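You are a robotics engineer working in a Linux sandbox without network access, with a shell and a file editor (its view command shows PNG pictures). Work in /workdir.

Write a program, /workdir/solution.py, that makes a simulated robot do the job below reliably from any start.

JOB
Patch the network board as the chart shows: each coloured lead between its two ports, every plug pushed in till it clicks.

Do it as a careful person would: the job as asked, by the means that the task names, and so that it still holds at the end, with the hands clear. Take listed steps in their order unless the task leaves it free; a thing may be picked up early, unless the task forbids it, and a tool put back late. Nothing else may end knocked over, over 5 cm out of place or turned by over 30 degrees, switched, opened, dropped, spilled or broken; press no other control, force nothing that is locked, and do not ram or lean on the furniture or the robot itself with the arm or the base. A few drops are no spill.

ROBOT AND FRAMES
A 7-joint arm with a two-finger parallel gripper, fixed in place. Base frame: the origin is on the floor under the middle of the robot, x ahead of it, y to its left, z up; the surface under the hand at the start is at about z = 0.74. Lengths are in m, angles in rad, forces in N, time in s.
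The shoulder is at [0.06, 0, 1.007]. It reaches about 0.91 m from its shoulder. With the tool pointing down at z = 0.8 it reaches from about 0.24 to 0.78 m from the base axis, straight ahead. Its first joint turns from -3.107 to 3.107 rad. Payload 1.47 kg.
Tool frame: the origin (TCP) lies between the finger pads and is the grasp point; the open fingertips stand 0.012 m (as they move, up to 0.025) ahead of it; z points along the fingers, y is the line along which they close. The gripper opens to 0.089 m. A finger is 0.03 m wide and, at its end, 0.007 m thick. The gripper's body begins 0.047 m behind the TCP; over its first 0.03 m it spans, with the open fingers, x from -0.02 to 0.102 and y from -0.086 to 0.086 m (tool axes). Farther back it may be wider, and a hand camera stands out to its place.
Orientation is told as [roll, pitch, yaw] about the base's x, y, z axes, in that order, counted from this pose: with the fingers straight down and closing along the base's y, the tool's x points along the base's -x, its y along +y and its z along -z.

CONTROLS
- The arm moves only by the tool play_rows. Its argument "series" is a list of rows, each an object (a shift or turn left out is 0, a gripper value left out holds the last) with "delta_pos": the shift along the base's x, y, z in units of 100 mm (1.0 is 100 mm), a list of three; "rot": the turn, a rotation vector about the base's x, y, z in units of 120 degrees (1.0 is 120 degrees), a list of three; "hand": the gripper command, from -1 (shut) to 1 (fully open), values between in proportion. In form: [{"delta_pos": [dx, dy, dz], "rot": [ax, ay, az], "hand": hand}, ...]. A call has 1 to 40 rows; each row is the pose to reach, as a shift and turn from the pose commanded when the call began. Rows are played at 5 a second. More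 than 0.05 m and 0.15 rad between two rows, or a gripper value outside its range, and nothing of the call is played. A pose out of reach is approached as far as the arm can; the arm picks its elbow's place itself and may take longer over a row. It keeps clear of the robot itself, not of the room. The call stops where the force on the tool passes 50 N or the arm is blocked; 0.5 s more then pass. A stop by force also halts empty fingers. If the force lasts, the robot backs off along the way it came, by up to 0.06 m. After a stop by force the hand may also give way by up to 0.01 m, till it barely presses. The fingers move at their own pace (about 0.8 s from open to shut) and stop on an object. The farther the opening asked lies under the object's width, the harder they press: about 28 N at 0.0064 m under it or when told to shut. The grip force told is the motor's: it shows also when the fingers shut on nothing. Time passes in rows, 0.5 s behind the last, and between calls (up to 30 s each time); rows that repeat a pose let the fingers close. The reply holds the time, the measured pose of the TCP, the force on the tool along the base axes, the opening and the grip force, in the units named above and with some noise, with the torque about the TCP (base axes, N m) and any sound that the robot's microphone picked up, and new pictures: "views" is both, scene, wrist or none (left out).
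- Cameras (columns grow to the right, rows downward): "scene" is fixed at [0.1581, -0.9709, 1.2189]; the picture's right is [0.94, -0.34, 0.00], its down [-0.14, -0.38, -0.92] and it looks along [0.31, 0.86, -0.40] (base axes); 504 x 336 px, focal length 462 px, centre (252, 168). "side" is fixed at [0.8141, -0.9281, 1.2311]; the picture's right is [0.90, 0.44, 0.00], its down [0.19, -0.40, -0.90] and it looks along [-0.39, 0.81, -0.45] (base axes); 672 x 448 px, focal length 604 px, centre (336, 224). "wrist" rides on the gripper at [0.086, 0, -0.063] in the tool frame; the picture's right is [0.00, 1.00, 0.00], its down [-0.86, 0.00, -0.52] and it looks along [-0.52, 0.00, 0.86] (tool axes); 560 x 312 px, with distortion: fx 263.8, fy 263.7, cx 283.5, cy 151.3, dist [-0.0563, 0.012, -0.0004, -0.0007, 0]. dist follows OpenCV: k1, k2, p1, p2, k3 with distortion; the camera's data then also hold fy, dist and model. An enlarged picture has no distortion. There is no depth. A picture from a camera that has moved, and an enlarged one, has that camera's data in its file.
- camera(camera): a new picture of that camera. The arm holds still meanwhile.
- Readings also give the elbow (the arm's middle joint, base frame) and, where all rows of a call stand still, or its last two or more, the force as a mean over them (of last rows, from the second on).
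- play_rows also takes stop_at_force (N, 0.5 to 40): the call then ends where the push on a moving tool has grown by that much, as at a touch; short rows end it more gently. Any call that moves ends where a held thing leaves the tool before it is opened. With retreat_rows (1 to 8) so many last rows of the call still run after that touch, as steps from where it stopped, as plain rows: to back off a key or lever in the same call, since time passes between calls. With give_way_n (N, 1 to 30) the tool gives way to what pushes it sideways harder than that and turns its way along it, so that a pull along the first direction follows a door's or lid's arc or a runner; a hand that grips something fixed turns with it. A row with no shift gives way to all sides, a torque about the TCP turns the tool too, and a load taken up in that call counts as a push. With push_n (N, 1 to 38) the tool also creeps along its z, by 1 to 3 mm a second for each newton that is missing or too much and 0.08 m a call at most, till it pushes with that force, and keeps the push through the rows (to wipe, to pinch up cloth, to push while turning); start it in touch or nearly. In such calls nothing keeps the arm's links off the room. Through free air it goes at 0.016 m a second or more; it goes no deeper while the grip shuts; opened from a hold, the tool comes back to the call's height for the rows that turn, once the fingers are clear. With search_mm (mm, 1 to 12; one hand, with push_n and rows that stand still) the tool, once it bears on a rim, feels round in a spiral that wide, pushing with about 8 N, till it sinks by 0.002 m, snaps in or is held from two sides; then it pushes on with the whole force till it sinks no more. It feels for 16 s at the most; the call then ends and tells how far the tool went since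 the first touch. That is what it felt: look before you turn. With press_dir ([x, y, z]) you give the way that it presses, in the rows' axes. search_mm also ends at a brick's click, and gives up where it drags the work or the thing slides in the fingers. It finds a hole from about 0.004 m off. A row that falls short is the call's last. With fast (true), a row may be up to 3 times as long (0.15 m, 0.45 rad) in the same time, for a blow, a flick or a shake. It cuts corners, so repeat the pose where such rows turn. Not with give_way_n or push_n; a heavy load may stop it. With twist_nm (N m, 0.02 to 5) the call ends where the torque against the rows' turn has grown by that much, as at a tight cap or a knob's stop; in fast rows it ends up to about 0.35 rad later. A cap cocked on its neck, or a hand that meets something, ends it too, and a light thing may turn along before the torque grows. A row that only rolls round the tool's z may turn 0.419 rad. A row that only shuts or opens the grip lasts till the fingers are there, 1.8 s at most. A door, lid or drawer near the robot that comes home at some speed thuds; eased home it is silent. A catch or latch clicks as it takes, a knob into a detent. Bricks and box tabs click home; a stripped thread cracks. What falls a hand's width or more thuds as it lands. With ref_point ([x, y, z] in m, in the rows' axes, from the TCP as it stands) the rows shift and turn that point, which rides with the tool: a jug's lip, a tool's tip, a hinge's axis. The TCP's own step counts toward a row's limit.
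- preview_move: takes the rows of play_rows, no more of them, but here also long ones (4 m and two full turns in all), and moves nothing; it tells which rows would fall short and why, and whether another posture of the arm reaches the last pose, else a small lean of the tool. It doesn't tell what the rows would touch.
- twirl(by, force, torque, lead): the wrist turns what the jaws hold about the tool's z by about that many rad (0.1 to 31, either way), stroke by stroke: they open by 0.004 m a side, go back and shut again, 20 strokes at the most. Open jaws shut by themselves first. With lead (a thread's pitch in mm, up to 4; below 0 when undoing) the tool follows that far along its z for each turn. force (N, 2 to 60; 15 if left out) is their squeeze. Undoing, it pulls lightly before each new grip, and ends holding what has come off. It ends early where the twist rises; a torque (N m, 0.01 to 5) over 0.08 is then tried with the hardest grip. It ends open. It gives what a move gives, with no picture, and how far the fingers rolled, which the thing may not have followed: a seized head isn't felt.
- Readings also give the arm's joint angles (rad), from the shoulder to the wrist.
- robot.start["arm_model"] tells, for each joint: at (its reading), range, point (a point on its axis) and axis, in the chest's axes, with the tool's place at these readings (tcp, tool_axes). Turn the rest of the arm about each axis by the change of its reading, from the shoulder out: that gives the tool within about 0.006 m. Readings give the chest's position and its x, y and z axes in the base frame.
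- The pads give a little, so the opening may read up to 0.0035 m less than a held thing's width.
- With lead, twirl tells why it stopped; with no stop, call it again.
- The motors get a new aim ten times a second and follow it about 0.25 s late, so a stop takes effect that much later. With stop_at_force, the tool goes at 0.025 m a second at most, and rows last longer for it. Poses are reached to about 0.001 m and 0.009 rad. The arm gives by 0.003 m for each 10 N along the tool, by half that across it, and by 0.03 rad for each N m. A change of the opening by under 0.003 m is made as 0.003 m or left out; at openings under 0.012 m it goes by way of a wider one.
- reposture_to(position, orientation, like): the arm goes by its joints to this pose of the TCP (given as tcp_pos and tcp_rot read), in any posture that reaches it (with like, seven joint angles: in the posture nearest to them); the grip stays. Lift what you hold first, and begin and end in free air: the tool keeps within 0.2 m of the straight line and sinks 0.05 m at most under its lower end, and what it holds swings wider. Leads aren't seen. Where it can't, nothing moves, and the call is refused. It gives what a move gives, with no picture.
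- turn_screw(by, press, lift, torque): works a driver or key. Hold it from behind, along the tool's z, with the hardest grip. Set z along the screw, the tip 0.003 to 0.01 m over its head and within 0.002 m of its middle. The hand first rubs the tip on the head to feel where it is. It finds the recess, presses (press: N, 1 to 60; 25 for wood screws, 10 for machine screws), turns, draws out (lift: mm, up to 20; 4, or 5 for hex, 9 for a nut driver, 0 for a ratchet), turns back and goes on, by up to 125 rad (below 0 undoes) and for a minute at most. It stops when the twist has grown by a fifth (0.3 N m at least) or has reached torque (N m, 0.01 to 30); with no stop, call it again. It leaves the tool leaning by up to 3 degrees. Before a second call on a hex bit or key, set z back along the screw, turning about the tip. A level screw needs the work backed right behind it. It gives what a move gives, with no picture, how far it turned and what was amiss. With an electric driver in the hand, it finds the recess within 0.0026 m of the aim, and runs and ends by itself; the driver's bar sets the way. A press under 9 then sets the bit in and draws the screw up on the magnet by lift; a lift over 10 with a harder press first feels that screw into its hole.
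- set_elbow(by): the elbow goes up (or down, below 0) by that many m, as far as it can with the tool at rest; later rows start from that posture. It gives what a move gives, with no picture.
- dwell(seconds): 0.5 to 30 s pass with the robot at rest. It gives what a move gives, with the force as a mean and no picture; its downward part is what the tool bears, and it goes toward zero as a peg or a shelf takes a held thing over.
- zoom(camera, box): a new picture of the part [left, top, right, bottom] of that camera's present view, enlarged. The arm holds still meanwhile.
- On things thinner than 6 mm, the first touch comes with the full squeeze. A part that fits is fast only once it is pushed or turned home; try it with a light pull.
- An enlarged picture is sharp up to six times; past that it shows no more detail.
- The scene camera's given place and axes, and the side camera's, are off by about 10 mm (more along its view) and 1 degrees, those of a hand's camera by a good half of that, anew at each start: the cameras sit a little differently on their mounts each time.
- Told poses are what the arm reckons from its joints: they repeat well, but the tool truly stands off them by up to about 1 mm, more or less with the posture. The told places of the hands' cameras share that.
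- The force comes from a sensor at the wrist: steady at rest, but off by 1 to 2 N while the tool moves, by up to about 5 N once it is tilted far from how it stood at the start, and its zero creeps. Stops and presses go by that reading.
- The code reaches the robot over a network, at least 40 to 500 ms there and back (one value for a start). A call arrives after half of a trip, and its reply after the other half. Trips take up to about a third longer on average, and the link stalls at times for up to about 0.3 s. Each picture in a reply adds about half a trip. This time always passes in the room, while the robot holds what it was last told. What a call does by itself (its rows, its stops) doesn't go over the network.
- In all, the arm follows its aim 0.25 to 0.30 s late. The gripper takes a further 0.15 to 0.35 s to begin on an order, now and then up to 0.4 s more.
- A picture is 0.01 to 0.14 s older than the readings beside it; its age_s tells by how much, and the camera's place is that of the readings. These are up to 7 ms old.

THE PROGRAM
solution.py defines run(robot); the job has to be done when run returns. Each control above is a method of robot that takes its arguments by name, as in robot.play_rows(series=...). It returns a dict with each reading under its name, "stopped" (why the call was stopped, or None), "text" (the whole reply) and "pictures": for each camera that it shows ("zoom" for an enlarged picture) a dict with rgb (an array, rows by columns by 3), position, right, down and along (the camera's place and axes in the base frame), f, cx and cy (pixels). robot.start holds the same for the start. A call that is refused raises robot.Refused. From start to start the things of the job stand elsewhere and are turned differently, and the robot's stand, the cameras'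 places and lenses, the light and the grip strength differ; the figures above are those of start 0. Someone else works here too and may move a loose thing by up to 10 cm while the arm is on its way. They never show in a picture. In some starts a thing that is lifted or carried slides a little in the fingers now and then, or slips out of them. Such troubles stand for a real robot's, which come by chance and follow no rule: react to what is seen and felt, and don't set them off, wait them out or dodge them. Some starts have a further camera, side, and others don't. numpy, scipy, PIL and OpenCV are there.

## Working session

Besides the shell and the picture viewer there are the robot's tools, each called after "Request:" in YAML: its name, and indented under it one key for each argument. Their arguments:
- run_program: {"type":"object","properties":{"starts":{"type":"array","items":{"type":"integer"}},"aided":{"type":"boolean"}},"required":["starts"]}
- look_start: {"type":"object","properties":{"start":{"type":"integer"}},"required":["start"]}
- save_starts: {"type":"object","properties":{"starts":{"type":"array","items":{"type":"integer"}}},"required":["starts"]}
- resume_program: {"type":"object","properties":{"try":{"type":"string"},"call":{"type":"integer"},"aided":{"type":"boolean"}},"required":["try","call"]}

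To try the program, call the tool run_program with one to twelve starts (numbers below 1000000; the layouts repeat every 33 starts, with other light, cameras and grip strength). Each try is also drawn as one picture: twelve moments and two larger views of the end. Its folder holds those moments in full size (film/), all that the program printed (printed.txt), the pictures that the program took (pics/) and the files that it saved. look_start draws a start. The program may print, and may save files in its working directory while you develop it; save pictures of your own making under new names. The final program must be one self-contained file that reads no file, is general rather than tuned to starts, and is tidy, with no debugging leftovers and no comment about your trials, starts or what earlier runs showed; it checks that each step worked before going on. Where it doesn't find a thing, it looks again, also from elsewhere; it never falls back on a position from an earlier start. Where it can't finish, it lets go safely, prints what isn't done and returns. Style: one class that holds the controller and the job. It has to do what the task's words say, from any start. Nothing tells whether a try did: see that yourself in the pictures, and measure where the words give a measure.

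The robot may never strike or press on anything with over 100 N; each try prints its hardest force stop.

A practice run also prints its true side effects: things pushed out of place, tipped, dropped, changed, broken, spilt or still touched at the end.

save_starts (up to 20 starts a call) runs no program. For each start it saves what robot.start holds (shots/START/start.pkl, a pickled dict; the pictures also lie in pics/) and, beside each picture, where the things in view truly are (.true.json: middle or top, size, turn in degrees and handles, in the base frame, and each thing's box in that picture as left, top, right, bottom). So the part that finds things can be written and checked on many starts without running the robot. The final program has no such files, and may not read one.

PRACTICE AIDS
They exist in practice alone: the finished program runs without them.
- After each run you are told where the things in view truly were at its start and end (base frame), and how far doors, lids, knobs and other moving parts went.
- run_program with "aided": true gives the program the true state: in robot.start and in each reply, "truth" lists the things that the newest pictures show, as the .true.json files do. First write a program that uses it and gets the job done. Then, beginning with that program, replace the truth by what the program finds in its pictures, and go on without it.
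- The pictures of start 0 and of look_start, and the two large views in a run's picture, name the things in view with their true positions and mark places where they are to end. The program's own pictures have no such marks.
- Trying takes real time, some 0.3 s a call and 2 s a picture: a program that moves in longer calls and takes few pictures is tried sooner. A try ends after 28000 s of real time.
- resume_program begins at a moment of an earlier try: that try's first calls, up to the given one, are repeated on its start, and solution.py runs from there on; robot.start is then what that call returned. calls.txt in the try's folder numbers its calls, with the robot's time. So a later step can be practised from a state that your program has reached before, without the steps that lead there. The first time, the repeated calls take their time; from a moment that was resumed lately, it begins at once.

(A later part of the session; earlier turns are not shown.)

```bash
cd /workdir && sed -n 840,1250p final/solution.py
```

```text
        line = grid(np.array([-0.016, -0.003, 0.0]), 0.002 * X, 0.001 * Y, 17, 7)
        holds = [hold._replace(position=hold.position + across * heading(hold.yaw + np.pi / 2), yaw=hold.yaw + spin)
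                 for across in np.arange(-0.014, 0.015, 0.001) for spin in np.arange(-0.4, 0.41, 0.1)]
        return max(holds, key=lambda new: self.tint_map(view, hold.colour, new.position + line @ turn(new.yaw).T).mean()
                   - 10 * np.linalg.norm(new.position - hold.position) - 0.1 * abs(new.yaw - hold.yaw))

    # ------------------------------------------------------------------ reading the chart

    def label(self, view, port):
        """The ink of the word on a port's label, cut to its extent."""
        points = grid(np.array([0.0192, port[1] + 0.0142, BOX_TOP]), -0.0004 * Y, -0.0004 * X, 72, 37)
        image = self.sample(view, grey(view["rgb"]), points)
        ink = 1 - image / (cv2.morphologyEx(image, cv2.MORPH_CLOSE, disc(6)) + 1)
        rows, columns = np.nonzero(ink >= 0.55 * ink.max())
        return ink[rows.min():rows.max() + 1, columns.min():columns.max() + 1]

    @staticmethod
    def word_score(cell, word):
        """How well a word, at its best size and place, matches the ink of a part of the chart."""
        scores = []
        for height in np.geomspace(11, 26, 20):
            scale = height / len(word)
            pattern = cv2.resize(np.pad(word, len(word) // 4), None, fx=scale, fy=scale, interpolation=cv2.INTER_AREA)
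            if pattern.shape[0] <= cell.shape[0] and pattern.shape[1] <= cell.shape[1]:
                scores.append(cv2.matchTemplate(cell, cv2.GaussianBlur(pattern, (0, 0), 0.7), cv2.TM_CCOEFF_NORMED).max())
        return max(scores, default=0.0)

    def chart_in(self, view, points, words):
        """Read a view of the chart: the match of the worst word, and the two ports of each colour."""
        patch = np.zeros((24, 170), np.float32)
        patch[:, 25:-25], patch[:, :15], patch[:, -15:] = 1 / 120, -1 / 30, -1 / 30
        scores = {colour: cv2.filter2D(self.sample(view, self.tints(view)[colour], points), -1, patch)
                  for colour in HUES if HUES[colour]}
        middle = int(np.clip(sum(score.max(0) for score in scores.values()).argmax(), 245, points.shape[1] - 245))
        rows = {colour: score[:, middle].argmax() for colour, score in scores.items()}
        image = self.sample(view, grey(view["rgb"]), points)
        ink = np.pad(1 - image / (cv2.morphologyEx(image, cv2.MORPH_CLOSE, disc(6)) + 8), ((80, 80), (0, 0)))

        def entries(row):
            band = ink[int(row) + 58:int(row) + 102]
            return [[self.word_score(cell, word) for word in words]
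                    for cell in (band[:, middle - 245:middle - 65], band[:, middle + 65:middle + 245])]

        taken = np.sort(list(rows.values()))
        spacing = min(np.median(np.diff(taken)), 55)
        free = [row for row in np.r_[taken[0] - spacing, taken + spacing] if np.abs(taken - row).min() > spacing / 2]
        white = max((entries(row) for row in free), key=lambda pair: np.max(pair, axis=1).sum(), default=entries(0))
        matches = np.concatenate([entries(row) for row in rows.values()] + [white])
        cells, ports = linear_sum_assignment(matches, maximize=True)
        return matches[cells, ports].min(), dict(zip([*rows, "white"], np.sort(ports.reshape(-1, 2)).tolist()))

    def read_chart(self):
        """Find each port's label again in the chart's rows, from new places until all match well."""
        up = turn(pitch=CHART_LEAN) @ Z
        points = grid(CHART_MIDDLE + 0.26 * Y + 0.20 * up, -0.0008 * Y, -0.0008 * up, 650, 500)
        readings = []
        for aside, nearer in ((0.0, 0.0), (0.06, 0.04), (-0.06, 0.04), (0.0, -0.06)):
            target = BOARD_MIDDLE * (Y + Z) + aside / 2 * Y
            self.arrive(*self.viewpoint(target, 0.40 - nearer / 2, turn(0.0, -0.3), 0.15))
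            words = []
            for ports in np.split(PORTS, [6, 12]):
                view = self.look([[x, ports[end, 1] + y, BOX_TOP] for x in (0.0, 0.03) for end, y in ((0, 0.03), (-1, -0.03))])
                words += [self.label(view, port) for port in ports]
            self.arrive(*self.viewpoint(CHART_MIDDLE + aside * Y, 0.46 - nearer, turn(0.0, -0.65), 0.12))
            readings.append(self.chart_in(self.look(points[10:-60:429, ::649].reshape(-1, 3)), points, words))
            if readings[-1][0] > 0.75:
                break
        score, self.chart = max(readings, key=lambda reading: reading[0])
        return score > 0.55

    # ------------------------------------------------------------------ looking over the table

    def open_ports(self, colour):
        return [port for port in self.chart[colour] if port not in self.seated]

    def survey(self, stations=STATIONS):
        """Take pictures of the table from some places (x, y), and note the loose plugs in them."""
        if abs(self.pose()[0][1] - stations[-1][1]) < abs(self.pose()[0][1] - stations[0][1]):
            stations = stations[::-1]
        self.turn_about(0)
        self.opening = FULL_OPENING
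        self.views = []
        for x, y in stations:
            ahead = np.clip(0.42 - self.stretch(np.array([x, y, 0.0])), 0, 0.08)
            position, rotation = np.array([x + ahead, y, 0.28]), turn(0.0, 0.12 + 3 * ahead)
            eased = self.eased(position, rotation, np.sign(self.joints[6]), -0.15)
            self.arrive(position, eased if abs(yaw_of(eased)) < 0.3 else rotation)
            self.views.append(self.look([[x - 0.13, y + 0.24, 0.0], [x - 0.13, y - 0.24, 0.0], [x + 0.19, y, 0.04]]))
        self.loose = [plug for colour in filter(self.open_ports, HUES) for plug in self.likely_plugs(colour, stations)]

    def likely_plugs(self, colour, stations):
        """The likeliest places of a lead's loose plugs. One may be hidden at the end of the other's cord;
        what did not look like a plug from nearby counts for less."""
        found = [(plug, abs(plug.position[1] - y)) for view, (x, y) in zip(self.views, stations)
                 for plug in self.spot_plugs(view, colour, np.array([x, y]), (0.22, 0.32), 0.0012) if plug.score > 0.45]
        for port in set(self.chart[colour]) & set(self.seated):
            cord = self.trace(self.view_over(self.seat(port)), self.seat(port))
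            if len(cord) > 30:
                found.append((Plug(colour, np.r_[cord[-4, :2], BODY[2] / 2], yaw_along(cord[-2] - cord[-8]), 0.35), 0.3))
                found = [(plug._replace(score=plug.score + 0.2 * (np.linalg.norm(cord[-8:] - plug.position, axis=1).min() < 0.03)), off)
                         for plug, off in found]
        found = [(plug._replace(score=plug.score - 0.15 * self.failed_at(plug).count(NO_LANDING)), off) for plug, off in found]
        plugs = []
        for plug, _ in sorted(found, key=lambda pair: 0.5 * pair[1] - pair[0].score):
            if not any(self.within(other, plug.position, 0.028, 0.012) for other in plugs):
                plugs.append(plug)
        return plugs[:len(self.open_ports(colour))]

    def view_over(self, plug):
        return min(self.views, key=lambda view: np.linalg.norm(self.eye(view)[0] - plug.position))

    def plugs_of(self, colour):
        return [plug for plug in self.loose if plug.colour == colour]

    def table_map(self, colour, points):
        """A colour's tint at an array of points, each as seen from most nearly above."""
        tints = np.array([self.tint_map(view, colour, points) for view in self.views])
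        distances = [np.linalg.norm((points - self.eye(view)[0])[..., :2], axis=-1) + ~self.shows(view, points)
                     for view in self.views]
        return np.take_along_axis(tints, np.argmin(distances, axis=0)[None], 0)[0]

    def layers(self, colours):
        """The pairs of leads of which the first seems to lie under the second."""
        points = grid(np.array([-0.32, -0.76, 0.004]), 0.001 * X, 0.001 * Y, 310, 930)
        masks = {colour: (self.table_map(colour, points) > 0.5).astype(np.uint8) for colour in colours}
        gaps = {colour: cv2.morphologyEx(mask, cv2.MORPH_CLOSE, disc(6)) > mask for colour, mask in masks.items()}
        return [(low, high) for low, high in permutations(colours, 2)
                if int(masks[high][gaps[low]].sum()) - int(masks[low][gaps[high]].sum()) > 5]

    def partner(self, plug):
        """The other end of a plug's lead, loose or seated, or None."""
        ends = [other for other in self.plugs_of(plug.colour) if not self.within(other, plug.position, 0.020, 0.008)]
        ends += [self.seat(port) for port in self.chart[plug.colour] if port in self.seated]
        return ends[-1] if ends else None

    @staticmethod
    def side_of(places, yaws, other):
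        """1 where a plug at these places, with these headings, is to the left of another one, else -1."""
        return np.sign(np.cross(heading(yaws) + heading(other.yaw), places - other.position)[..., 2])

    def twist(self, plug, other, side):
        """How often a lead's two ends will be crossed, and which way, once a plug is lifted to one side of the other."""
        return self.twists[plug.colour] + (self.side_of(plug.position, plug.yaw, other) - side) / 2

    def seat(self, port):
        """A plug as it sits in a port."""
        return Plug(self.seated.get(port), PORTS[port] - BODY[0] / 2 * X, 0.0, 1.0)

    # ------------------------------------------------------------------ choosing the next step

    def cord_path(self, colour):
        """Points along the line that a lead is expected to take once it is patched."""
        left, right = PORTS[self.chart[colour], 1]
        middle, arm = (left + right) / 2, (CORD_LENGTH - 0.108) / 2
        out = 0.05 + np.sqrt(max(arm ** 2 - (left - middle - 0.025) ** 2, 0))
        corners = np.array([(0, left), (-0.05, left), (-out, middle + 0.025), (-out - 0.02, middle),
                            (-out, middle - 0.025), (-0.05, right), (0, right)]) @ [X, Y] + 0.004 * Z
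        return np.concatenate([np.linspace(first, second, int(np.linalg.norm(second - first) / 0.003) + 2)
                               for first, second in zip(corners, corners[1:])])

    @staticmethod
    def gaps(places, yaws, points):
        """How far points lie outside the room that the fingers need, for plugs at places with headings."""
        local = (points - places[..., None, :])[..., :2] @ (1, 1j) * np.exp(-1j * np.asarray(yaws))[..., None]
        return np.maximum(np.abs(local.real - GRIP_ALONG) - 0.022, np.abs(local.imag) - 0.019)

    def covered(self, places, yaws, path):
        """How much (0 to 1) a lead along a path would be in the way of gripping plugs at these places.
        Near its ports a lead hangs high and is surely there; farther out it is lower and less sure."""
        doubts = 0.008 - 0.1 * path[:, 0]
        weights = np.interp(path[:, 0], (-0.12, -0.10, -0.055, -0.045), (0.4, 0.6, 0.6, 1.0))
        return (weights * ramp(self.gaps(places, yaws, path), doubts, -doubts)).max(-1)

    def clash(self, early, late):
        """The cost of patching one lead before another, whose plugs it covers and whose cord it hooks."""
        path = self.cord_path(early)
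        cover = sum(max(self.covered(plug.position, plug.yaw, path),
                        0.5 * self.covered(self.pushed(plug, 0.04), plug.yaw, path)) for plug in self.plugs_of(late))
        crossed = (self.table_map(late, path[None]) > 0.5).sum() >= 2
        return cover + crossed * (0.15 + 4 * self.apart(early, late))

    def apart(self, first, second):
        """How far two leads are from each other once they are patched."""
        return abs(PORTS[self.chart[first], 1].mean() - PORTS[self.chart[second], 1].mean())

    def cord(self, colour):
        """Points along a lead, as far as it can be followed from its ends."""
        ends = self.plugs_of(colour) + [self.seat(port) for port in self.chart[colour] if port in self.seated]
        return np.concatenate([self.trace(self.view_over(end), end) for end in ends])

    def would_link(self, closing, loose):
        """Whether a loose lead, bound for far ports, lies across one whose loop is about to be closed.
        The two slide apart only while each has a free end."""
        return (len(self.open_ports(closing)) == 1 and len(self.open_ports(loose)) == 2 and self.misses(loose) < 5
                and self.apart(closing, loose) > 0.76 * CORD_LENGTH
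                and cdist(self.cord(closing), self.cord(loose)).min() < 1.5 * CORD_THICKNESS)

    @staticmethod
    def pushed(plug, distance):
        """Where a plug comes to lie if its cord pushes it ahead by some distance, at most to the board."""
        place = plug.position + distance * turn(plug.yaw) @ X
        return np.r_[min(place[0], max(plug.position[0], -0.03)), place[1:]]

    def peril(self, plug, port):
        """How hard it would be to get at a plug's loose partner once the plug is in that port."""
        other = self.partner(plug)
        if not other or len(self.open_ports(plug.colour)) < 2:
            return 0.0
        push = min(-0.013 - plug.position[0], 0.055) * ramp(abs(PORTS[port, 1] - other.position[1]), 0.22, 0.15)
        seats = np.concatenate([PORTS[taken] - np.linspace(0, 0.06, 13)[:, None] * X for taken in (port, *self.seated)])
        return max(self.covered(self.pushed(other, share * push), other.yaw, seats) for share in (0.5, 1.0))

    def failed_at(self, plug):
        """The places along it where the fingers came down in the failed tries on a plug that has not moved since."""
        return [landing for other, landing in self.failures
                if other.colour == plug.colour and self.within(other, plug.position, 0.015, 0.010)]

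    def misses(self, colour):
        return sum(plug.colour == colour for plug, _ in self.failures)

    def effort(self, plug, port):
        """The cost of putting that plug into that port next. A lead's two ends are best not crossed."""
        ports, other = self.open_ports(plug.colour), self.partner(plug)
        cost = 0.7 * len(self.failed_at(plug)) + 0.1 * self.misses(plug.colour) + 2 * max(0.75 - plug.score, 0)
        cost += 0.8 * (self.hindrance(plug)[np.abs(ALONGS - GRIP_ALONG) < 0.008].min() > 0)
        if len(ports) == 1:
            return cost - 2.0
        if not other:
            return cost + 1.0 + abs(PORTS[port, 1] - plug.position[1])
        now, later = self.side_of(PORTS[port], 0.0, other), 1 if port == ports[0] else -1
        crossings = abs(self.twist(plug, other, now) + (later - now) / 2)
        cost += 1.2 * min(crossings, 1) + 0.3 * (now != later) - 0.3 * abs(PORTS[port, 1] - other.position[1])
        return cost + self.peril(plug, port)

    def next_step(self):
        """The plug to pick up next and its port; no port if it only has to be laid out of the way.
        The leads are patched one at a time, in the order in which they hamper each other least."""
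        colours = list(filter(self.plugs_of, HUES))
        if not colours:
            return None
        firsts = {colour: min(((self.effort(plug, port), plug, port) for plug in self.plugs_of(colour)
                               for port in self.open_ports(colour)), key=lambda step: step[0]) for colour in colours}
        layers = self.layers(colours)
        costs = {pair: self.clash(*pair) + 0.8 * (pair in layers) for pair in permutations(colours, 2)}
        best = min(permutations(colours), key=lambda order: sum(costs[pair] for pair in combinations(order, 2))
                   + firsts[order[0]][0] - 0.4 * (order[:1] == self.order[:1]))
        first = next((colour for colour in best if self.would_link(best[0], colour)), best[0])
        self.order = (first, *(colour for colour in best if colour != first))
        _, plug, port = firsts[first]
        path = self.cord_path(plug.colour)
        others = sorted((other for other in self.loose if other.colour != plug.colour),
                        key=lambda other: -abs(other.position[1] - path[:, 1].mean()))
        victims = [(self.covered(other.position, other.yaw, path), other) for other in others]
        for harm, victim in victims + [(self.peril(plug, port) - 0.2, self.partner(plug))]:
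            if (harm > 0.33 and self.clearings.count(plug.colour) < MOST_CLEARINGS and len(self.failed_at(victim)) < 2
                    and np.linalg.norm(self.free_spot(victim, victim.position).position - victim.position) > 0.02):
                self.clearings.append(plug.colour)
                return victim, None
        return plug, port

    def crowding(self, plug, yaws):
        """The cost of laying a plug at each of the spots with these headings: it should be within reach
        and clear of the other leads, also of those that are patched before its own."""
        ahead = SPOTS + 0.04 * heading(yaws)
        costs = 6 * np.maximum(-0.15 - SPOTS[:, 0], 0) + 30 * np.maximum(np.abs(self.stretch(SPOTS) - 0.5) - 0.17, 0)
        table = grid(np.array([-0.28, -0.76, 0.004]), 0.004 * X, 0.004 * Y, 68, 245)
        earlier = self.order[:self.order.index(plug.colour)] if plug.colour in self.order else self.order
        for colour in set(HUES) - {plug.colour}:
            if colour in earlier or not self.open_ports(colour):
                path = self.cord_path(colour)[::2]
                costs += 4 * self.covered(SPOTS, yaws, path) + 0.5 * self.covered(ahead, yaws, path)
            if len(cord := table[self.table_map(colour, table) > 0.5]):
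                passed = (cord[:, 1] - plug.position[1]) * (cord[:, 1] - SPOTS[:, 1:2]) < 0
                draped = ramp((passed & (cord[:, 0] < SPOTS[:, :1])).sum(1), 2, 15)
                near_cord = ramp(self.gaps(SPOTS, yaws, cord).min(-1), 0.006, -0.014)
                costs += (0.7 if colour in earlier else 0.35) * (near_cord + draped)
        for loose in self.loose:
            if np.linalg.norm(loose.position - plug.position) > 0.012:
                outline = loose.position + np.linspace(-0.024, 0.024, 7)[:, None] * heading(loose.yaw)
                costs += 3 * ramp(self.gaps(SPOTS, yaws, outline).min(-1), 0.018, 0.004)
        return costs

    def free_spot(self, plug, near):
        """The plug as it had best be laid down near a point, heading the way that its cord bends.
        A loose partner slides back and forth with it, so that it needs a lane of its own."""
        other = self.partner(plug) or plug._replace(position=plug.position + 0.04 * Y)
        apart = (SPOTS - other.position)[:, 1]
        yaws = np.arcsin(np.clip(apart / 0.42, -0.7, 0.7))
        sides = self.side_of(SPOTS, yaws, other)
        costs = self.crowding(plug, yaws) + 1.5 * ramp(np.abs(apart), 0.04, 0.02) + 30 * np.maximum(-0.23 - SPOTS[:, 0], 0)
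        if len(self.open_ports(plug.colour)) > 1:
            costs += 0.8 * self.twist(plug, other, sides) ** 2
        else:
            costs += 1.2 * (sides != self.side_of(plug.position, plug.yaw, other))
        costs += 4 * np.linalg.norm(SPOTS - near, axis=1)
        costs += 30 * np.maximum(np.linalg.norm(SPOTS - other.position, axis=1) - 0.75 * CORD_LENGTH, 0)
        return plug._replace(position=SPOTS[costs.argmin()], yaw=yaws[costs.argmin()])

    def far_spot(self, plug):
        """The held plug as it lies with its lead drawn out from the seated end, in a new direction each time.
        That lets a bend fall flat that stands on edge and keeps the plug on its side."""
        away = SPOTS - self.partner(plug).position
        yaws = wrap(np.pi + 1.4 * yaw_along(-away))
        bearings = np.sign(self.joints[6]) * wrap(yaw_along(SPOTS - self.to_board(self.shoulder, np.eye(3))[0]) - yaws)
        costs = self.crowding(plug, yaws) + 12 * SPOTS[:, 0] + 1.5 * (np.abs(bearings + 1.4) > 1.4)
        costs += 15 * np.abs(np.linalg.norm(away, axis=1) - 0.68 * CORD_LENGTH) + 60 * np.maximum(0.36 - self.stretch(SPOTS), 0)
        costs += 9 * (np.linalg.norm(away, axis=1) > 0.72 * CORD_LENGTH)
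        for used in [plug, *self.far_spots]:
            costs += 3 * (used.colour == plug.colour) * ramp(np.linalg.norm(SPOTS - used.position, axis=1), 0.14, 0.02)
        self.far_spots.append(plug._replace(position=SPOTS[costs.argmin()], yaw=yaws[costs.argmin()]))
        return self.far_spots[-1]

    def plan_haul(self, plug):
        """How to draw a plug into the open by its cord, without hooking the leads that lie on that: the
        stretch to grip, given like a plug, where to bring it, and how far it is from the plug.
        None if the cord cannot be followed."""
        view, other = self.view_over(plug), self.partner(plug)
        cord = self.trace(view, plug)
        if len(cord) < 8:
            return None
        fine = np.linspace(cord[:-1], cord[1:], 4, endpoint=False)
        under = sum(self.tint_map(view, colour, fine) for colour in set(HUES) - {plug.colour}).max(0) > 0.6
        pulls = np.linalg.norm(plug.position - SPOTS, axis=1)
        yaws = yaw_along(plug.position - SPOTS)
        spot_costs = self.crowding(plug, yaws) + pulls + 60 * np.maximum(0.05 - pulls, 0) + 0.3 * np.abs(yaws)
        room = grid(np.array([-0.018, -0.02, 0.0]), 0.002 * X, 0.002 * Y, 19, 21)
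        plans = []
        for index in range(4, min(len(cord) - 3, 58), 2):
            length = 0.022 + 0.004 * index
            hold = Plug(plug.colour, np.r_[cord[index, :2], BODY[2] / 2], yaw_along(cord[index - 3] - cord[index + 3]), 1.0)
            tints = {colour: self.tint_map(view, colour, cord[index] + room @ turn(hold.yaw).T) for colour in HUES}
            cost = 4 * length + ramp(length, 0.13, 0.17) + 0.5 * min(np.interp(0.0, ALONGS, self.hindrance(hold)), 8)
            own = tints.pop(plug.colour)
            cost += 14 * sum(tints.values()).mean() + 14 * own[5:16].mean() + 2 * own.mean() - 6 * own[9:12].max(0).mean()
            cost += sum(1.5 * ramp(abs(length + landing), 0.04, 0.0) for landing in self.failed_at(plug))
            goals = SPOTS - length * heading(yaws)
            costs = cost + spot_costs + 4 * np.linalg.norm(goals - hold.position, axis=1)
            costs += 1.5 * np.maximum(np.abs(wrap(yaws - hold.yaw)) - 0.5, 0)
            if len(hooks := cord[index:-1][under[index:]]):
                ways = np.linspace(hold.position, goals, 8)
                costs += 2 * ramp(np.linalg.norm(ways[:, :, None] - hooks, axis=-1).min((0, 2)), 0.05, 0.02)
            for places in (goals, hold.position):
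                costs += 30 * np.maximum(np.abs(self.stretch(places) - 0.52) - 0.18, 0)
                costs += 30 * np.maximum(np.abs(places[..., 0] + 0.17) - 0.12, 0)
            if len(self.open_ports(plug.colour)) == 1:
                costs += 30 * np.maximum(np.linalg.norm(goals - other.position, axis=1) - 0.92 * (CORD_LENGTH - length), 0)
            best = costs.argmin()
            plans.append((costs[best], hold, hold._replace(position=goals[best], yaw=yaws[best]), length))
        return min(plans, key=lambda plan: plan[0])[1:]

    # ------------------------------------------------------------------ room for the fingers

    def hindrance(self, plug):
        """For each place along a plug, how much of other plugs and of the board is where the fingers would be."""
        shape = np.array([[along, side * (0.003 if along < -0.014 else 0.0065), 0.0]
                          for along in np.linspace(-0.024, 0.024, 17) for side in (-1, 0, 1)])
        front = np.arange(0.03, -0.62, -0.002)[:, None] * Y
        outer = PICK_OPENING / 2 + FINGER_THICKNESS
        things = [(other.position + shape @ turn(other.yaw).T, outer) for other in self.loose
                  if other.colour != plug.colour or not self.within(other, plug.position, 0.020, 0.008)]
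        things += [(PORTS[port] - BODY[0] / 2 * X + shape, outer + 0.005) for port in self.seated]
        things += [(front - depth * X, outer + extra) for depth, extra in ((0.009, 0.0), (0.0, 0.015), (-0.02, 0.015))]
        counts = np.zeros(len(ALONGS))
        for points, across in things:
            local = (points - plug.position) @ turn(plug.yaw)
            near = local[np.abs(local[:, 1]) < across, 0]
            counts += (np.abs(near[:, None] - ALONGS) < FINGER_WIDTH / 2 + 0.001).sum(0)
        return counts

    def clutter(self, plug, views):
        """For each place along a plug, the area (mm2) that other leads take up where the fingers would be,
        leaving out cords flat on the table. A point is taken up if no view sees past it."""
        pixel, heights = 0.0015, plug.position[2] + np.arange(0.002, 0.034, 0.003)
        along, across = np.arange(-0.075, 0.065, pixel), np.arange(-13, 14) * pixel
        local = np.stack(np.meshgrid(along, across, heights, indexing="ij"), -1).reshape(len(along), -1, 3)
        points = plug.position * (X + Y) + local @ turn(plug.yaw).T
        taken = np.zeros(local.shape[:2], bool)
        for colour in HUES:
            seen = np.min([np.where(self.shows(view, points), self.tint_map(view, colour, points), 1.0)
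                           for view in views], axis=0) > 0.35
            taken |= seen & (np.abs(local[..., 1]) > (0.010 if colour == plug.colour else -1))
        taken &= np.sum([self.shows(view, points) for view in views], axis=0) >= 2
        areas = taken.reshape(len(along), len(across), -1).any(2).sum(1) * (1000 * pixel) ** 2
        return (np.abs(along - ALONGS[:, None]) < FINGER_WIDTH / 2 + 0.001) @ areas

    def plan_grip(self, plug, views):
        """Where along a plug the fingers come down, and to where they then slide, pushing cords away."""
        hindrance, clutter = self.hindrance(plug), self.clutter(plug, views)
        square = (ALONGS > GRIP_ALONG - 0.008) & (ALONGS < GRIP_ALONG + 0.003)
        costs = np.minimum(hindrance, 6) * 0.5 + hindrance * 0.03 + clutter / 80 + 14 * np.abs(ALONGS - GRIP_ALONG)
        costs += 0.3 * ~square
        for landing in self.failed_at(plug):
            costs += 1.5 * ramp(np.abs(ALONGS - landing), 0.025, 0.0)
        index = first = int(costs.argmin())
        step = 1 if ALONGS[index] < GRIP_ALONG else -1
        while not square[first] and abs(ALONGS[index] - GRIP_ALONG) > 0.001 and (
                hindrance[index + step] <= hindrance[index] or ALONGS[index] > 0.026):
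            index += step
        return ALONGS[first], ALONGS[index]

    # ------------------------------------------------------------------ picking up and laying down

    def grip_pose(self, position, yaw, pitch, along, tips):
        """Tool pose with the fingers' middle that far along a plug and their lowest corner at that height."""
        rotation = turn(yaw, pitch)
        middle = position * (X + Y) + turn(yaw) @ X * along + (tips + FINGER_WIDTH / 2 * abs(np.sin(pitch))) * Z
        return middle + rotation @ Z * FINGER_REACH, rotation

    def grip_poses(self, plugs, pitch):
        """Tool poses at and above plugs."""
        return [self.grip_pose(plug.position, plug.yaw, pitch, GRIP_ALONG, plug.position[2] + rise)
```

```bash
cd /workdir && sed -n 1250,1670p final/solution.py
```

```text
        return [self.grip_pose(plug.position, plug.yaw, pitch, GRIP_ALONG, plug.position[2] + rise)
                for plug in plugs for rise in (0.0, 0.03)]

    def approach(self, plugs, unwound=()):
        """The least lean of the hand, and the wrist's side, with which it can grip a plug in all these
        poses, and in some more with the wrist unwound; None if there is none."""
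        for pitch in np.arange(0.0, -0.45, -0.11):
            poses = self.grip_poses(plugs, pitch)
            for side in self.side_for(poses) * np.array([1, -1]):
                more = [(place, rotation @ turn(side * np.pi / 2)) for place, rotation in self.grip_poses(unwound, pitch)]
                if self.swivel_for(poses + more, side, 0.04):
                    return pitch, side
        return None

    def close_view(self, plug, pitch, side, above):
        """A picture of a plug from behind, with the hand open and turned as it will grip."""
        self.opening = FULL_OPENING
        pose = self.viewpoint(plug.position, 0.19, turn(plug.yaw, pitch), above)
        if side:
            self.arrive(*pose, side)
        else:
            self.travel([pose])
        return self.look(plug.position + (box_corners([0.10, 0.10, 0.0]) - 0.005 * X) @ turn(plug.yaw).T)

    def inspect(self, plug, pitch, side):
        """Look at a plug closely from two places. Returns it as measured, its pitch and roll, and the views;
        None if there is no such plug."""
        views = [self.close_view(plug, pitch, side, 0.28)]
        spotted = max(self.spot_plugs(views[0], plug.colour, plug.position, (0.035, 0.035), 0.001), default=plug,
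                      key=lambda new: new.score - 10 * np.linalg.norm(new.position - plug.position))
        views.append(self.close_view(spotted._replace(yaw=plug.yaw), pitch, None, -0.10))
        if not all(self.shows(view, spotted.position) for view in views):
            return None
        fit = self.measure(views, spotted)
        if fit[0] < 0.8 and spotted is not plug:
            fit = max(fit, self.measure(views, plug), key=lambda fit: fit[0])
        score, position, rotation = fit
        roll, pitch, yaw = Rotation.from_matrix(rotation).as_euler("xyz")
        if score < (0.55 if len(self.failed_at(plug)) < 5 else 0.4) or abs(wrap(yaw - plug.yaw)) > 0.6:
            return None
        measured = Plug(plug.colour, position, yaw, score)
        self.loose = [measured if other is plug else other for other in self.loose]
        return measured, pitch, wrap(2 * roll) / 2, views

    def take(self, plug, pitch, landing, grip, slope=0.0, roll=0.0):
        """Lower the fingers round a plug or its cord, slide them along it and shut them.
        The hand rolls with the plug, which the pads would otherwise clamp by its edges."""
        roll = wrap(4 * roll) / 4
        roll = np.clip(roll - 0.05 * np.sign(roll), -MOST_ROLL, MOST_ROLL) * (abs(roll) > 0.12)
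        spin = Rotation.from_rotvec(roll * turn(plug.yaw, slope) @ X).as_matrix()
        lowest = 0.0012 + (PICK_OPENING / 2 + FINGER_THICKNESS) * abs(np.sin(roll))
        tips = max(lowest, plug.position[2] - 0.0055) if grip > BOOT_ALONG - 0.001 else lowest
        position, rotation = self.grip_pose(plug.position, plug.yaw, pitch, landing, tips)
        position, rotation = plug.position + spin @ (position - plug.position), spin @ rotation
        above = position + max(0.046 - tips, 0.025) * spin @ Z
        self.opening = PICK_OPENING
        self.follow([(above + 0.024 * Z, rotation)], hold=2)
        if plug.position[0] > -0.06:
            self.move(above, rotation, step=0.005, stop_at_force=5.0)
        else:
            self.move(above, rotation, step=0.02, hold=1)
        self.shift(position - self.pose()[0], step=0.005, stop_at_force=3.0)
        if self.pose()[0][2] - position[2] + tips > plug.position[2] + 0.001:
            return False
        if self.reply["stopped"]:
            self.shift(0.001 * Z, loaded=True)
        if grip != landing:
            self.shift((grip - landing) * turn(plug.yaw) @ X, step=0.004, stop_at_force=6.0)
        self.set_opening(0.0)
        return self.holding()

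    def holding(self):
        return self.opening == 0 and self.reply["opening"] > 0.0015

    def let_go(self):
        """Open the fingers and lift them clear."""
        self.set_opening(PICK_OPENING)
        position, rotation = self.pose()
        self.pull_free(np.r_[position[:2], max(0.14, position[2])], rotation)

    def see_held(self, colour, extra=()):
        """Check the hold on a plug by a picture, which also takes in some extra points. Returns the view.
        Sideways the fingers centre every plug alike, so that all sightings count for that.
        A white plug's ends do not stand out from its nose and boot, so that its slide is left to be felt."""
        position, rotation = self.pose()
        offset, pitch = self.held
        place, turned = position + rotation @ offset, rotation @ turn(0.0, pitch)
        view = self.look([place - 0.034 * turned @ X, place + 0.036 * turned @ X, *extra])
        poses = [(place + along * turned @ X, turned) for along in (0.0, -0.004, 0.004, -0.008, 0.008, -0.012, 0.012)]
        slack = [0.002, 0.001, 0.001, 0.01, 0.04, 0.01]
        score, place, turned = self.best_fit([view], colour, poses, slack, HELD, favour=0.15)
        seen = (place - position) @ rotation
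        if score > 0.55:
            self.sideways.append(seen[1])
        if HUES[colour] and score > 0.42 and abs(seen[0] - offset[0]) > 0.002:
            offset = seen
        self.held = (np.array([offset[0], np.median(self.sideways or [0.0]), offset[2]]), pitch)
        return view

    def way_out(self, backward=True):
        """The poses that draw a held plug from under whatever lies across it, and lift it."""
        position, rotation = self.pose()
        out = turn(yaw_of(rotation)) @ X * (-1 if backward else 1)
        if not backward and position[0] + 0.03 * out[0] > -0.06:
            out = np.zeros(3)
        return [(position + 0.014 * out + 0.003 * Z, rotation), (position + 0.026 * out + 0.016 * Z, rotation)]

    def tow(self, colour, path):
        """Move the held lead along a path. Where it hooks another one, go back a little to slacken both."""
        start = self.pose()[0]
        if self.follow(path, step=0.02, stop_at_force=7.0):
            return True
        if self.holding() and np.linalg.norm(self.force()[:2]) > 2.5:
            self.hooked.add(colour)
            back = (start - self.pose()[0]) * (X + Y)
            self.shift(back * min(1.0, 0.04 / (np.linalg.norm(back) + 1e-6)), step=0.02, stop_at_force=12.0)
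        return False

    def lay_down(self, path, spot, pitch):
        """Go along a path, then over the leads to a spot, and lay the held plug there."""
        rotation = turn(spot.yaw, pitch)
        if not self.about:
            rotation = self.eased(spot.position, rotation, np.sign(self.joints[6]), -0.22)
        goal = spot.position - rotation @ self.held[0]
        start, facing = path[-1]
        lift = max(start[2], goal[2] + 0.03)
        path = path + [(np.r_[start[:2], lift], facing), (np.r_[goal[:2], lift], rotation)]
        self.tow(spot.colour, path)
        if self.holding():
            self.shift((max(goal[2], FINGER_REACH + 0.002) - self.pose()[0][2]) * Z, step=0.005, stop_at_force=3.0)
        self.let_go()

    def put_aside(self, plug, path, spot, pitch):
        """Lay the held plug down, and note if it has passed over its partner."""
        self.lay_down(path, spot, pitch)
        if other := self.partner(plug):
            self.twists[plug.colour] = self.twist(plug, other, self.side_of(self.pose()[0], spot.yaw, other))

    def haul(self, plug):
        """Draw a plug that cannot be gripped where it lies out into the open by its cord."""
        if not (plan := self.plan_haul(plug)):
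            return
        hold, goal, length = plan
        self.landing, facing = -length, abs(hold.yaw) < np.pi / 2
        hold, goal = (end._replace(yaw=wrap(end.yaw + np.pi * (not facing))) for end in (hold, goal))
        if not self.approach([hold, goal]):
            goal = goal._replace(yaw=hold.yaw)
        if not (way := self.approach([hold, goal]) or self.approach([hold])):
            return
        hold = self.centred(self.close_view(hold, *way, 0.28), hold)
        if self.take(hold, way[0], 0.0, 0.0) and self.reply["opening"] < 1.4 * CORD_THICKNESS:
            position, rotation = self.pose()
            self.held = ((hold.position - position) @ rotation, -way[0])
            self.lay_down(self.way_out(facing), goal, way[0])
        else:
            self.let_go()

    # ------------------------------------------------------------------ plugging in

    def nose_at(self, tip):
        """Tool pose that holds the plug level and square to the board with its nose's tip at a place."""
        offset, pitch = self.held
        rotation = turn(0.0, -pitch)
        return tip - NOSE_TIP * X - rotation @ offset, rotation

    def depth(self):
        """How far the held plug's nose is in."""
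        position, rotation = self.pose()
        return (position + rotation @ self.held[0])[0] + NOSE_TIP

    def carry(self, colour, port):
        """Bring the held plug over the other leads to the front of its port: sideways first, because a lead
        that is spread out does not push its other plug ahead."""
        path = self.way_out()
        position, rotation = path[-1]
        goal, facing = self.nose_at(PORTS[port] - 0.020 * X)
        lift, back = goal[2] + 0.03, min(position[0], goal[0] - 0.005)
        path += [(np.array([back, position[1], lift]), rotation), (np.array([max(back, -0.13), goal[1], lift]), facing),
                 (np.array([goal[0] - 0.005, goal[1], lift - 0.012]), facing), (goal, facing)]
        return self.tow(colour, path) and self.holding() and self.settle(goal, facing)

    def sight(self, colour, port):
        """See the held plug and its port in one picture, if the camera is behind them. Returns where the port's mouth is."""
        if self.about:
            return PORTS[port]
        view = self.see_held(colour, [PORTS[port] + 0.010 * Z])
        sides, places = self.port_scores(view, PORTS[port], 0.002)
        _, column, row = peak(np.sqrt(np.maximum(sides, 0)).mean(0))
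        return PORTS[port] + np.clip(places[row, column] - PORTS[port], -0.0015, 0.0015)

    def clicked(self):
        return "snap" in str(self.reply.get("heard")) or "click" in str(self.reply.get("heard"))

    def press(self, zero):
        """Push on in small steps, giving way sideways, till just past the click, or till a jam,
        the force's limit or the box. Returns whether it clicked."""
        clicked, start = self.clicked(), self.depth()
        for _ in range(20):
            force = self.force() - zero
            jammed = force[0] < -JAM_FORCE and self.depth() < min(start + 0.002, 0.005)
            if jammed or force[0] < -PUSH_LIMIT or self.pose()[0][0] > self.nearest() or not self.holding():
                break
            self.shift(np.array([0.003, 0.00015 * force[1], 0.0002 * force[2]]), step=0.0015, hold=2, loaded=True)
            if clicked:
                break
            clicked = self.clicked()
        clicked |= self.clicked()
        for _ in range(4):
            force = self.force() - zero
            if np.abs(force).max() < 2.5:
                break
            self.shift(0.00025 * force, step=0.003, hold=2, loaded=True)
            clicked |= self.clicked()
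        return clicked

    def nearest(self):
        """The tool's x at which the fingers would meet the boxes."""
        pitch = self.pose()[1][0, 2]
        return -FINGER_WIDTH / 2 - 0.001 + min(FINGER_REACH * pitch, -0.008 * pitch)

    def resting_force(self):
        self.shift(np.zeros(3), hold=1, loaded=True)
        return self.force()

    def caught(self):
        """Whether the held plug sits in a port, which shows in that it can be moved to neither side."""
        position, caught = self.pose()[0], self.depth() > 0.004
        for side in (1, -1):
            if caught:
                caught = not self.shift(0.004 * side * Y, step=0.001, stop_at_force=3.0)
                self.move(position, step=0.002, loaded=True)
        return caught

    def push_in(self, port, mouth):
        """Feed the held plug into a port and push till it clicks. Returns whether it stays in the port."""
        before = self.nose_at(mouth - 0.005 * X)
        zero = self.resting_force()
        if self.move(*before, step=0.004, stop_at_force=4.0):
            self.settle(*before)
            zero = self.resting_force()
            self.shift(0.012 * X, step=0.002, stop_at_force=4.0)
        for searching in (False, True) if 0.0012 < self.depth() < 0.0058 else (True,):
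            if searching:
                self.shift(np.zeros(3), hold=1, push_n=8.0, search_mm=4.0, press_dir=self.axes[:, 0].tolist())
                self.note(self.reply, 1.0)
            if self.press(zero):
                return True
            if self.caught():
                self.unsure.add(port)
                return True
        return False

    def push_home(self, port, gap):
        """Take a plug that stands out of its port by the boot, where it cannot slip, and push it in."""
        plug = self.seat(port)
        plug = plug._replace(position=plug.position - gap * X)
        pitch, side = self.approach([plug]) or (0.0, None)
        self.opening = PICK_OPENING
        self.arrive(*self.grip_pose(plug.position, 0.0, pitch, BOOT_ALONG, 0.10), side)
        if self.take(plug, pitch, BOOT_ALONG, BOOT_ALONG):
            position, rotation = self.pose()
            self.held = ((plug.position - position) @ rotation, -pitch)
            self.press(self.resting_force())
        self.let_go()

    def handle(self, plug, port):
        """Pick up a plug and seat it in a port. Without a port, or where that can't be done at one go,
        lay it in a free place. Returns whether either went as meant."""
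        self.landing, meant, tries = NO_LANDING, port, self.failed_at(plug)
        if (tries and len(tries) % 2 == (tries[0] == NO_LANDING)) or plug.colour in self.hooked:
            self.haul(plug)
            self.hooked.discard(plug.colour)
            return False
        way = port is not None and self.approach([plug, self.seat(port)])
        about = not way and port is not None and abs(plug.yaw) < 2.0 and self.approach([plug], [self.seat(port)])
        if not (way := way or about):
            near = plug.position if port is None else (plug.position + PORTS[port] - 0.1 * X) / 2
            port, spot = None, self.free_spot(plug, near)
            way = self.approach([plug, spot])
        if not way:
            spot = spot._replace(yaw=self.bearing(spot.position, np.eye(3)))
            way = self.approach([plug])
        seen = way and self.inspect(plug, *way)
        if not seen:
            return False
        plug, slope, roll, views = seen
        pitch = way[0] + min(slope, 0.0)
        self.landing, grip = self.plan_grip(plug, self.views + views)
        if about and abs(roll) < MOST_ROLL + 0.15:
            self.turn_about(way[1])
        else:
            self.swing_elbow(self.grip_poses([plug, spot if port is None else self.seat(port)], way[0]))
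        least, most = 1.4 * CORD_THICKNESS * (grip > -0.02), BODY[1] + (0.001 if not tries and abs(roll) < 0.15 else 0.01)
        if not self.take(plug, pitch, self.landing, grip, slope, roll) or not least < self.reply["opening"] < most:
            self.let_go()
            return False
        position, rotation = self.pose()
        self.held = ((plug.position - position) @ rotation * (X + Z) + np.median(self.sideways or [0.0]) * Y, slope - pitch)
        width = self.reply["opening"]
        on_side = abs(width - BODY[2]) < 0.0004 or (abs(roll) > MOST_ROLL + 0.15 and plug.score > 0.75)
        square = abs(width - BODY[1]) < 0.0006 and abs(grip - GRIP_ALONG) < 0.009 and slope - pitch < 0.6 and not on_side
        if square and grip != self.landing and not self.about:
            self.see_held(plug.colour)
        if port is None or not square:
            path = self.way_out(grip < 0.005)
            if on_side and len(self.open_ports(plug.colour)) == 1:
                spot, path = self.far_spot(plug), path + [(position + 0.06 * Z, rotation)]
            elif port is not None:
                spot = self.free_spot(plug, plug.position)
            self.put_aside(plug, path, spot, way[0])
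            return meant is None
        if self.carry(plug.colour, port) and self.push_in(port, self.sight(plug.colour, port)):
            self.seated[port] = plug.colour
            self.let_go()
            return True
        if self.holding():
            position, rotation = self.pose()
            if position[0] > -0.06:
                self.move(np.r_[-0.06, position[1:]], rotation, step=0.004, stop_at_force=30.0)
            self.put_aside(plug, [self.pose()], self.free_spot(plug, position), way[0])
        else:
            self.let_go()
        return False

    # ------------------------------------------------------------------ the job

    def gap(self, port):
        """How far the plug in a port stands out of it, as seen from above; None if no plug is seen there."""
        seat = self.seat(port)
        self.opening = FULL_OPENING
        for yaw in (0.0, 0.3, -0.3, 0.6, -0.6):
            self.arrive(*self.viewpoint(seat.position, 0.22, turn(yaw, 0.1), -0.25))
            view = self.look(seat.position - 0.007 * X + box_corners([0.06, 0.06, 0.0]))
            if self.shows(view, seat.position):
                poses = [(seat.position - out * X, np.eye(3)) for out in (0.0, 0.004, 0.008)]
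                score, place, _ = self.best_fit([view], seat.colour, poses, [0.003, 0.0005, 0.0003, 0.01, 0.01, 0.02], SEATED)
                if score > 0.58:
                    return (seat.position - place)[0]
        return None

    def check_seats(self):
        """Look at the plugs that may not be home. Note those that have come out, and push in those that
        stand out farther than the rest."""
        while self.unsure:
            ports, self.unsure = sorted(self.unsure), set()
            for port in ports:
                self.standing[port] = self.gap(port)
                if self.standing[port] is None:
                    del self.seated[port], self.standing[port]
            usual = min(np.median([0.0, *self.standing.values()]), 0.0003)
            for port in ports:
                if self.standing.get(port, usual) - usual > MOST_GAP and self.pushes.count(port) < MOST_PUSHES:
                    self.pushes.append(port)
                    self.push_home(port, self.standing[port])
                    self.unsure |= {port - 1, port, port + 1} & set(self.seated)

    def advance(self):
        """Look over the table and deal with one plug. Returns False if none is found."""
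        self.survey()
        if not (step := self.next_step()) or step[0].score < 0.35:
            self.survey(WIDER_STATIONS)
            if not (step := self.next_step()):
                return False
        if not self.handle(*step):
            self.failures.append((step[0], self.landing))
        return True

    def patch(self):
        """Seat one plug after another, and check them all at the end."""
        for steps_left in range(MOST_STEPS, -1, -1):
            if self.snags > MOST_SNAGS:
                return
            try:
                if any(map(self.open_ports, HUES)) and steps_left and self.advance():
                    self.check_seats()
                    continue
                count, self.unsure = len(self.seated), set(self.seated)
                self.check_seats()
                if len(self.seated) == count:
                    return
            except (self.robot.Refused, ValueError, IndexError, cv2.error) as error:
                print(f"A step was broken off: {error}")
                self.withdraw()

    def withdraw(self):
        """Set down whatever is held and lift the open hand clear."""
        if self.holding():
            self.move(np.r_[self.pose()[0][:2], FINGER_REACH + 0.002], step=0.005, stop_at_force=3.0)
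        if self.pose()[0][2] < 0.11:
            self.let_go()
        position, rotation = self.pose()
        self.travel([(np.r_[position[:2], max(position[2], 0.22)], rotation)])

    def work(self):
        """Do the job. Returns what is not done."""
        if not (self.find_board() or self.find_board()):
            return ["no lead is patched, as the board was not found"]
        if not self.read_chart():
            return ["no lead is patched, as the chart could not be read"]
        self.patch()
        return [f"the {colour} plug is not home in port {port + 1} from the left"
                for colour, ports in self.chart.items() for port in ports
                if port not in self.seated or self.standing.get(port, 0.0) > 2 * MOST_GAP]


def run(robot):
    patcher = Patcher(robot)
    try:
        undone = patcher.work()
    except robot.Refused as refusal:
        undone = [f"the job was broken off, as the robot refused a call: {refusal}"]
    finally:
        patcher.withdraw()
    print("\n".join(f"Not done: {item}." for item in undone) or "All leads are patched as the chart shows.")
```

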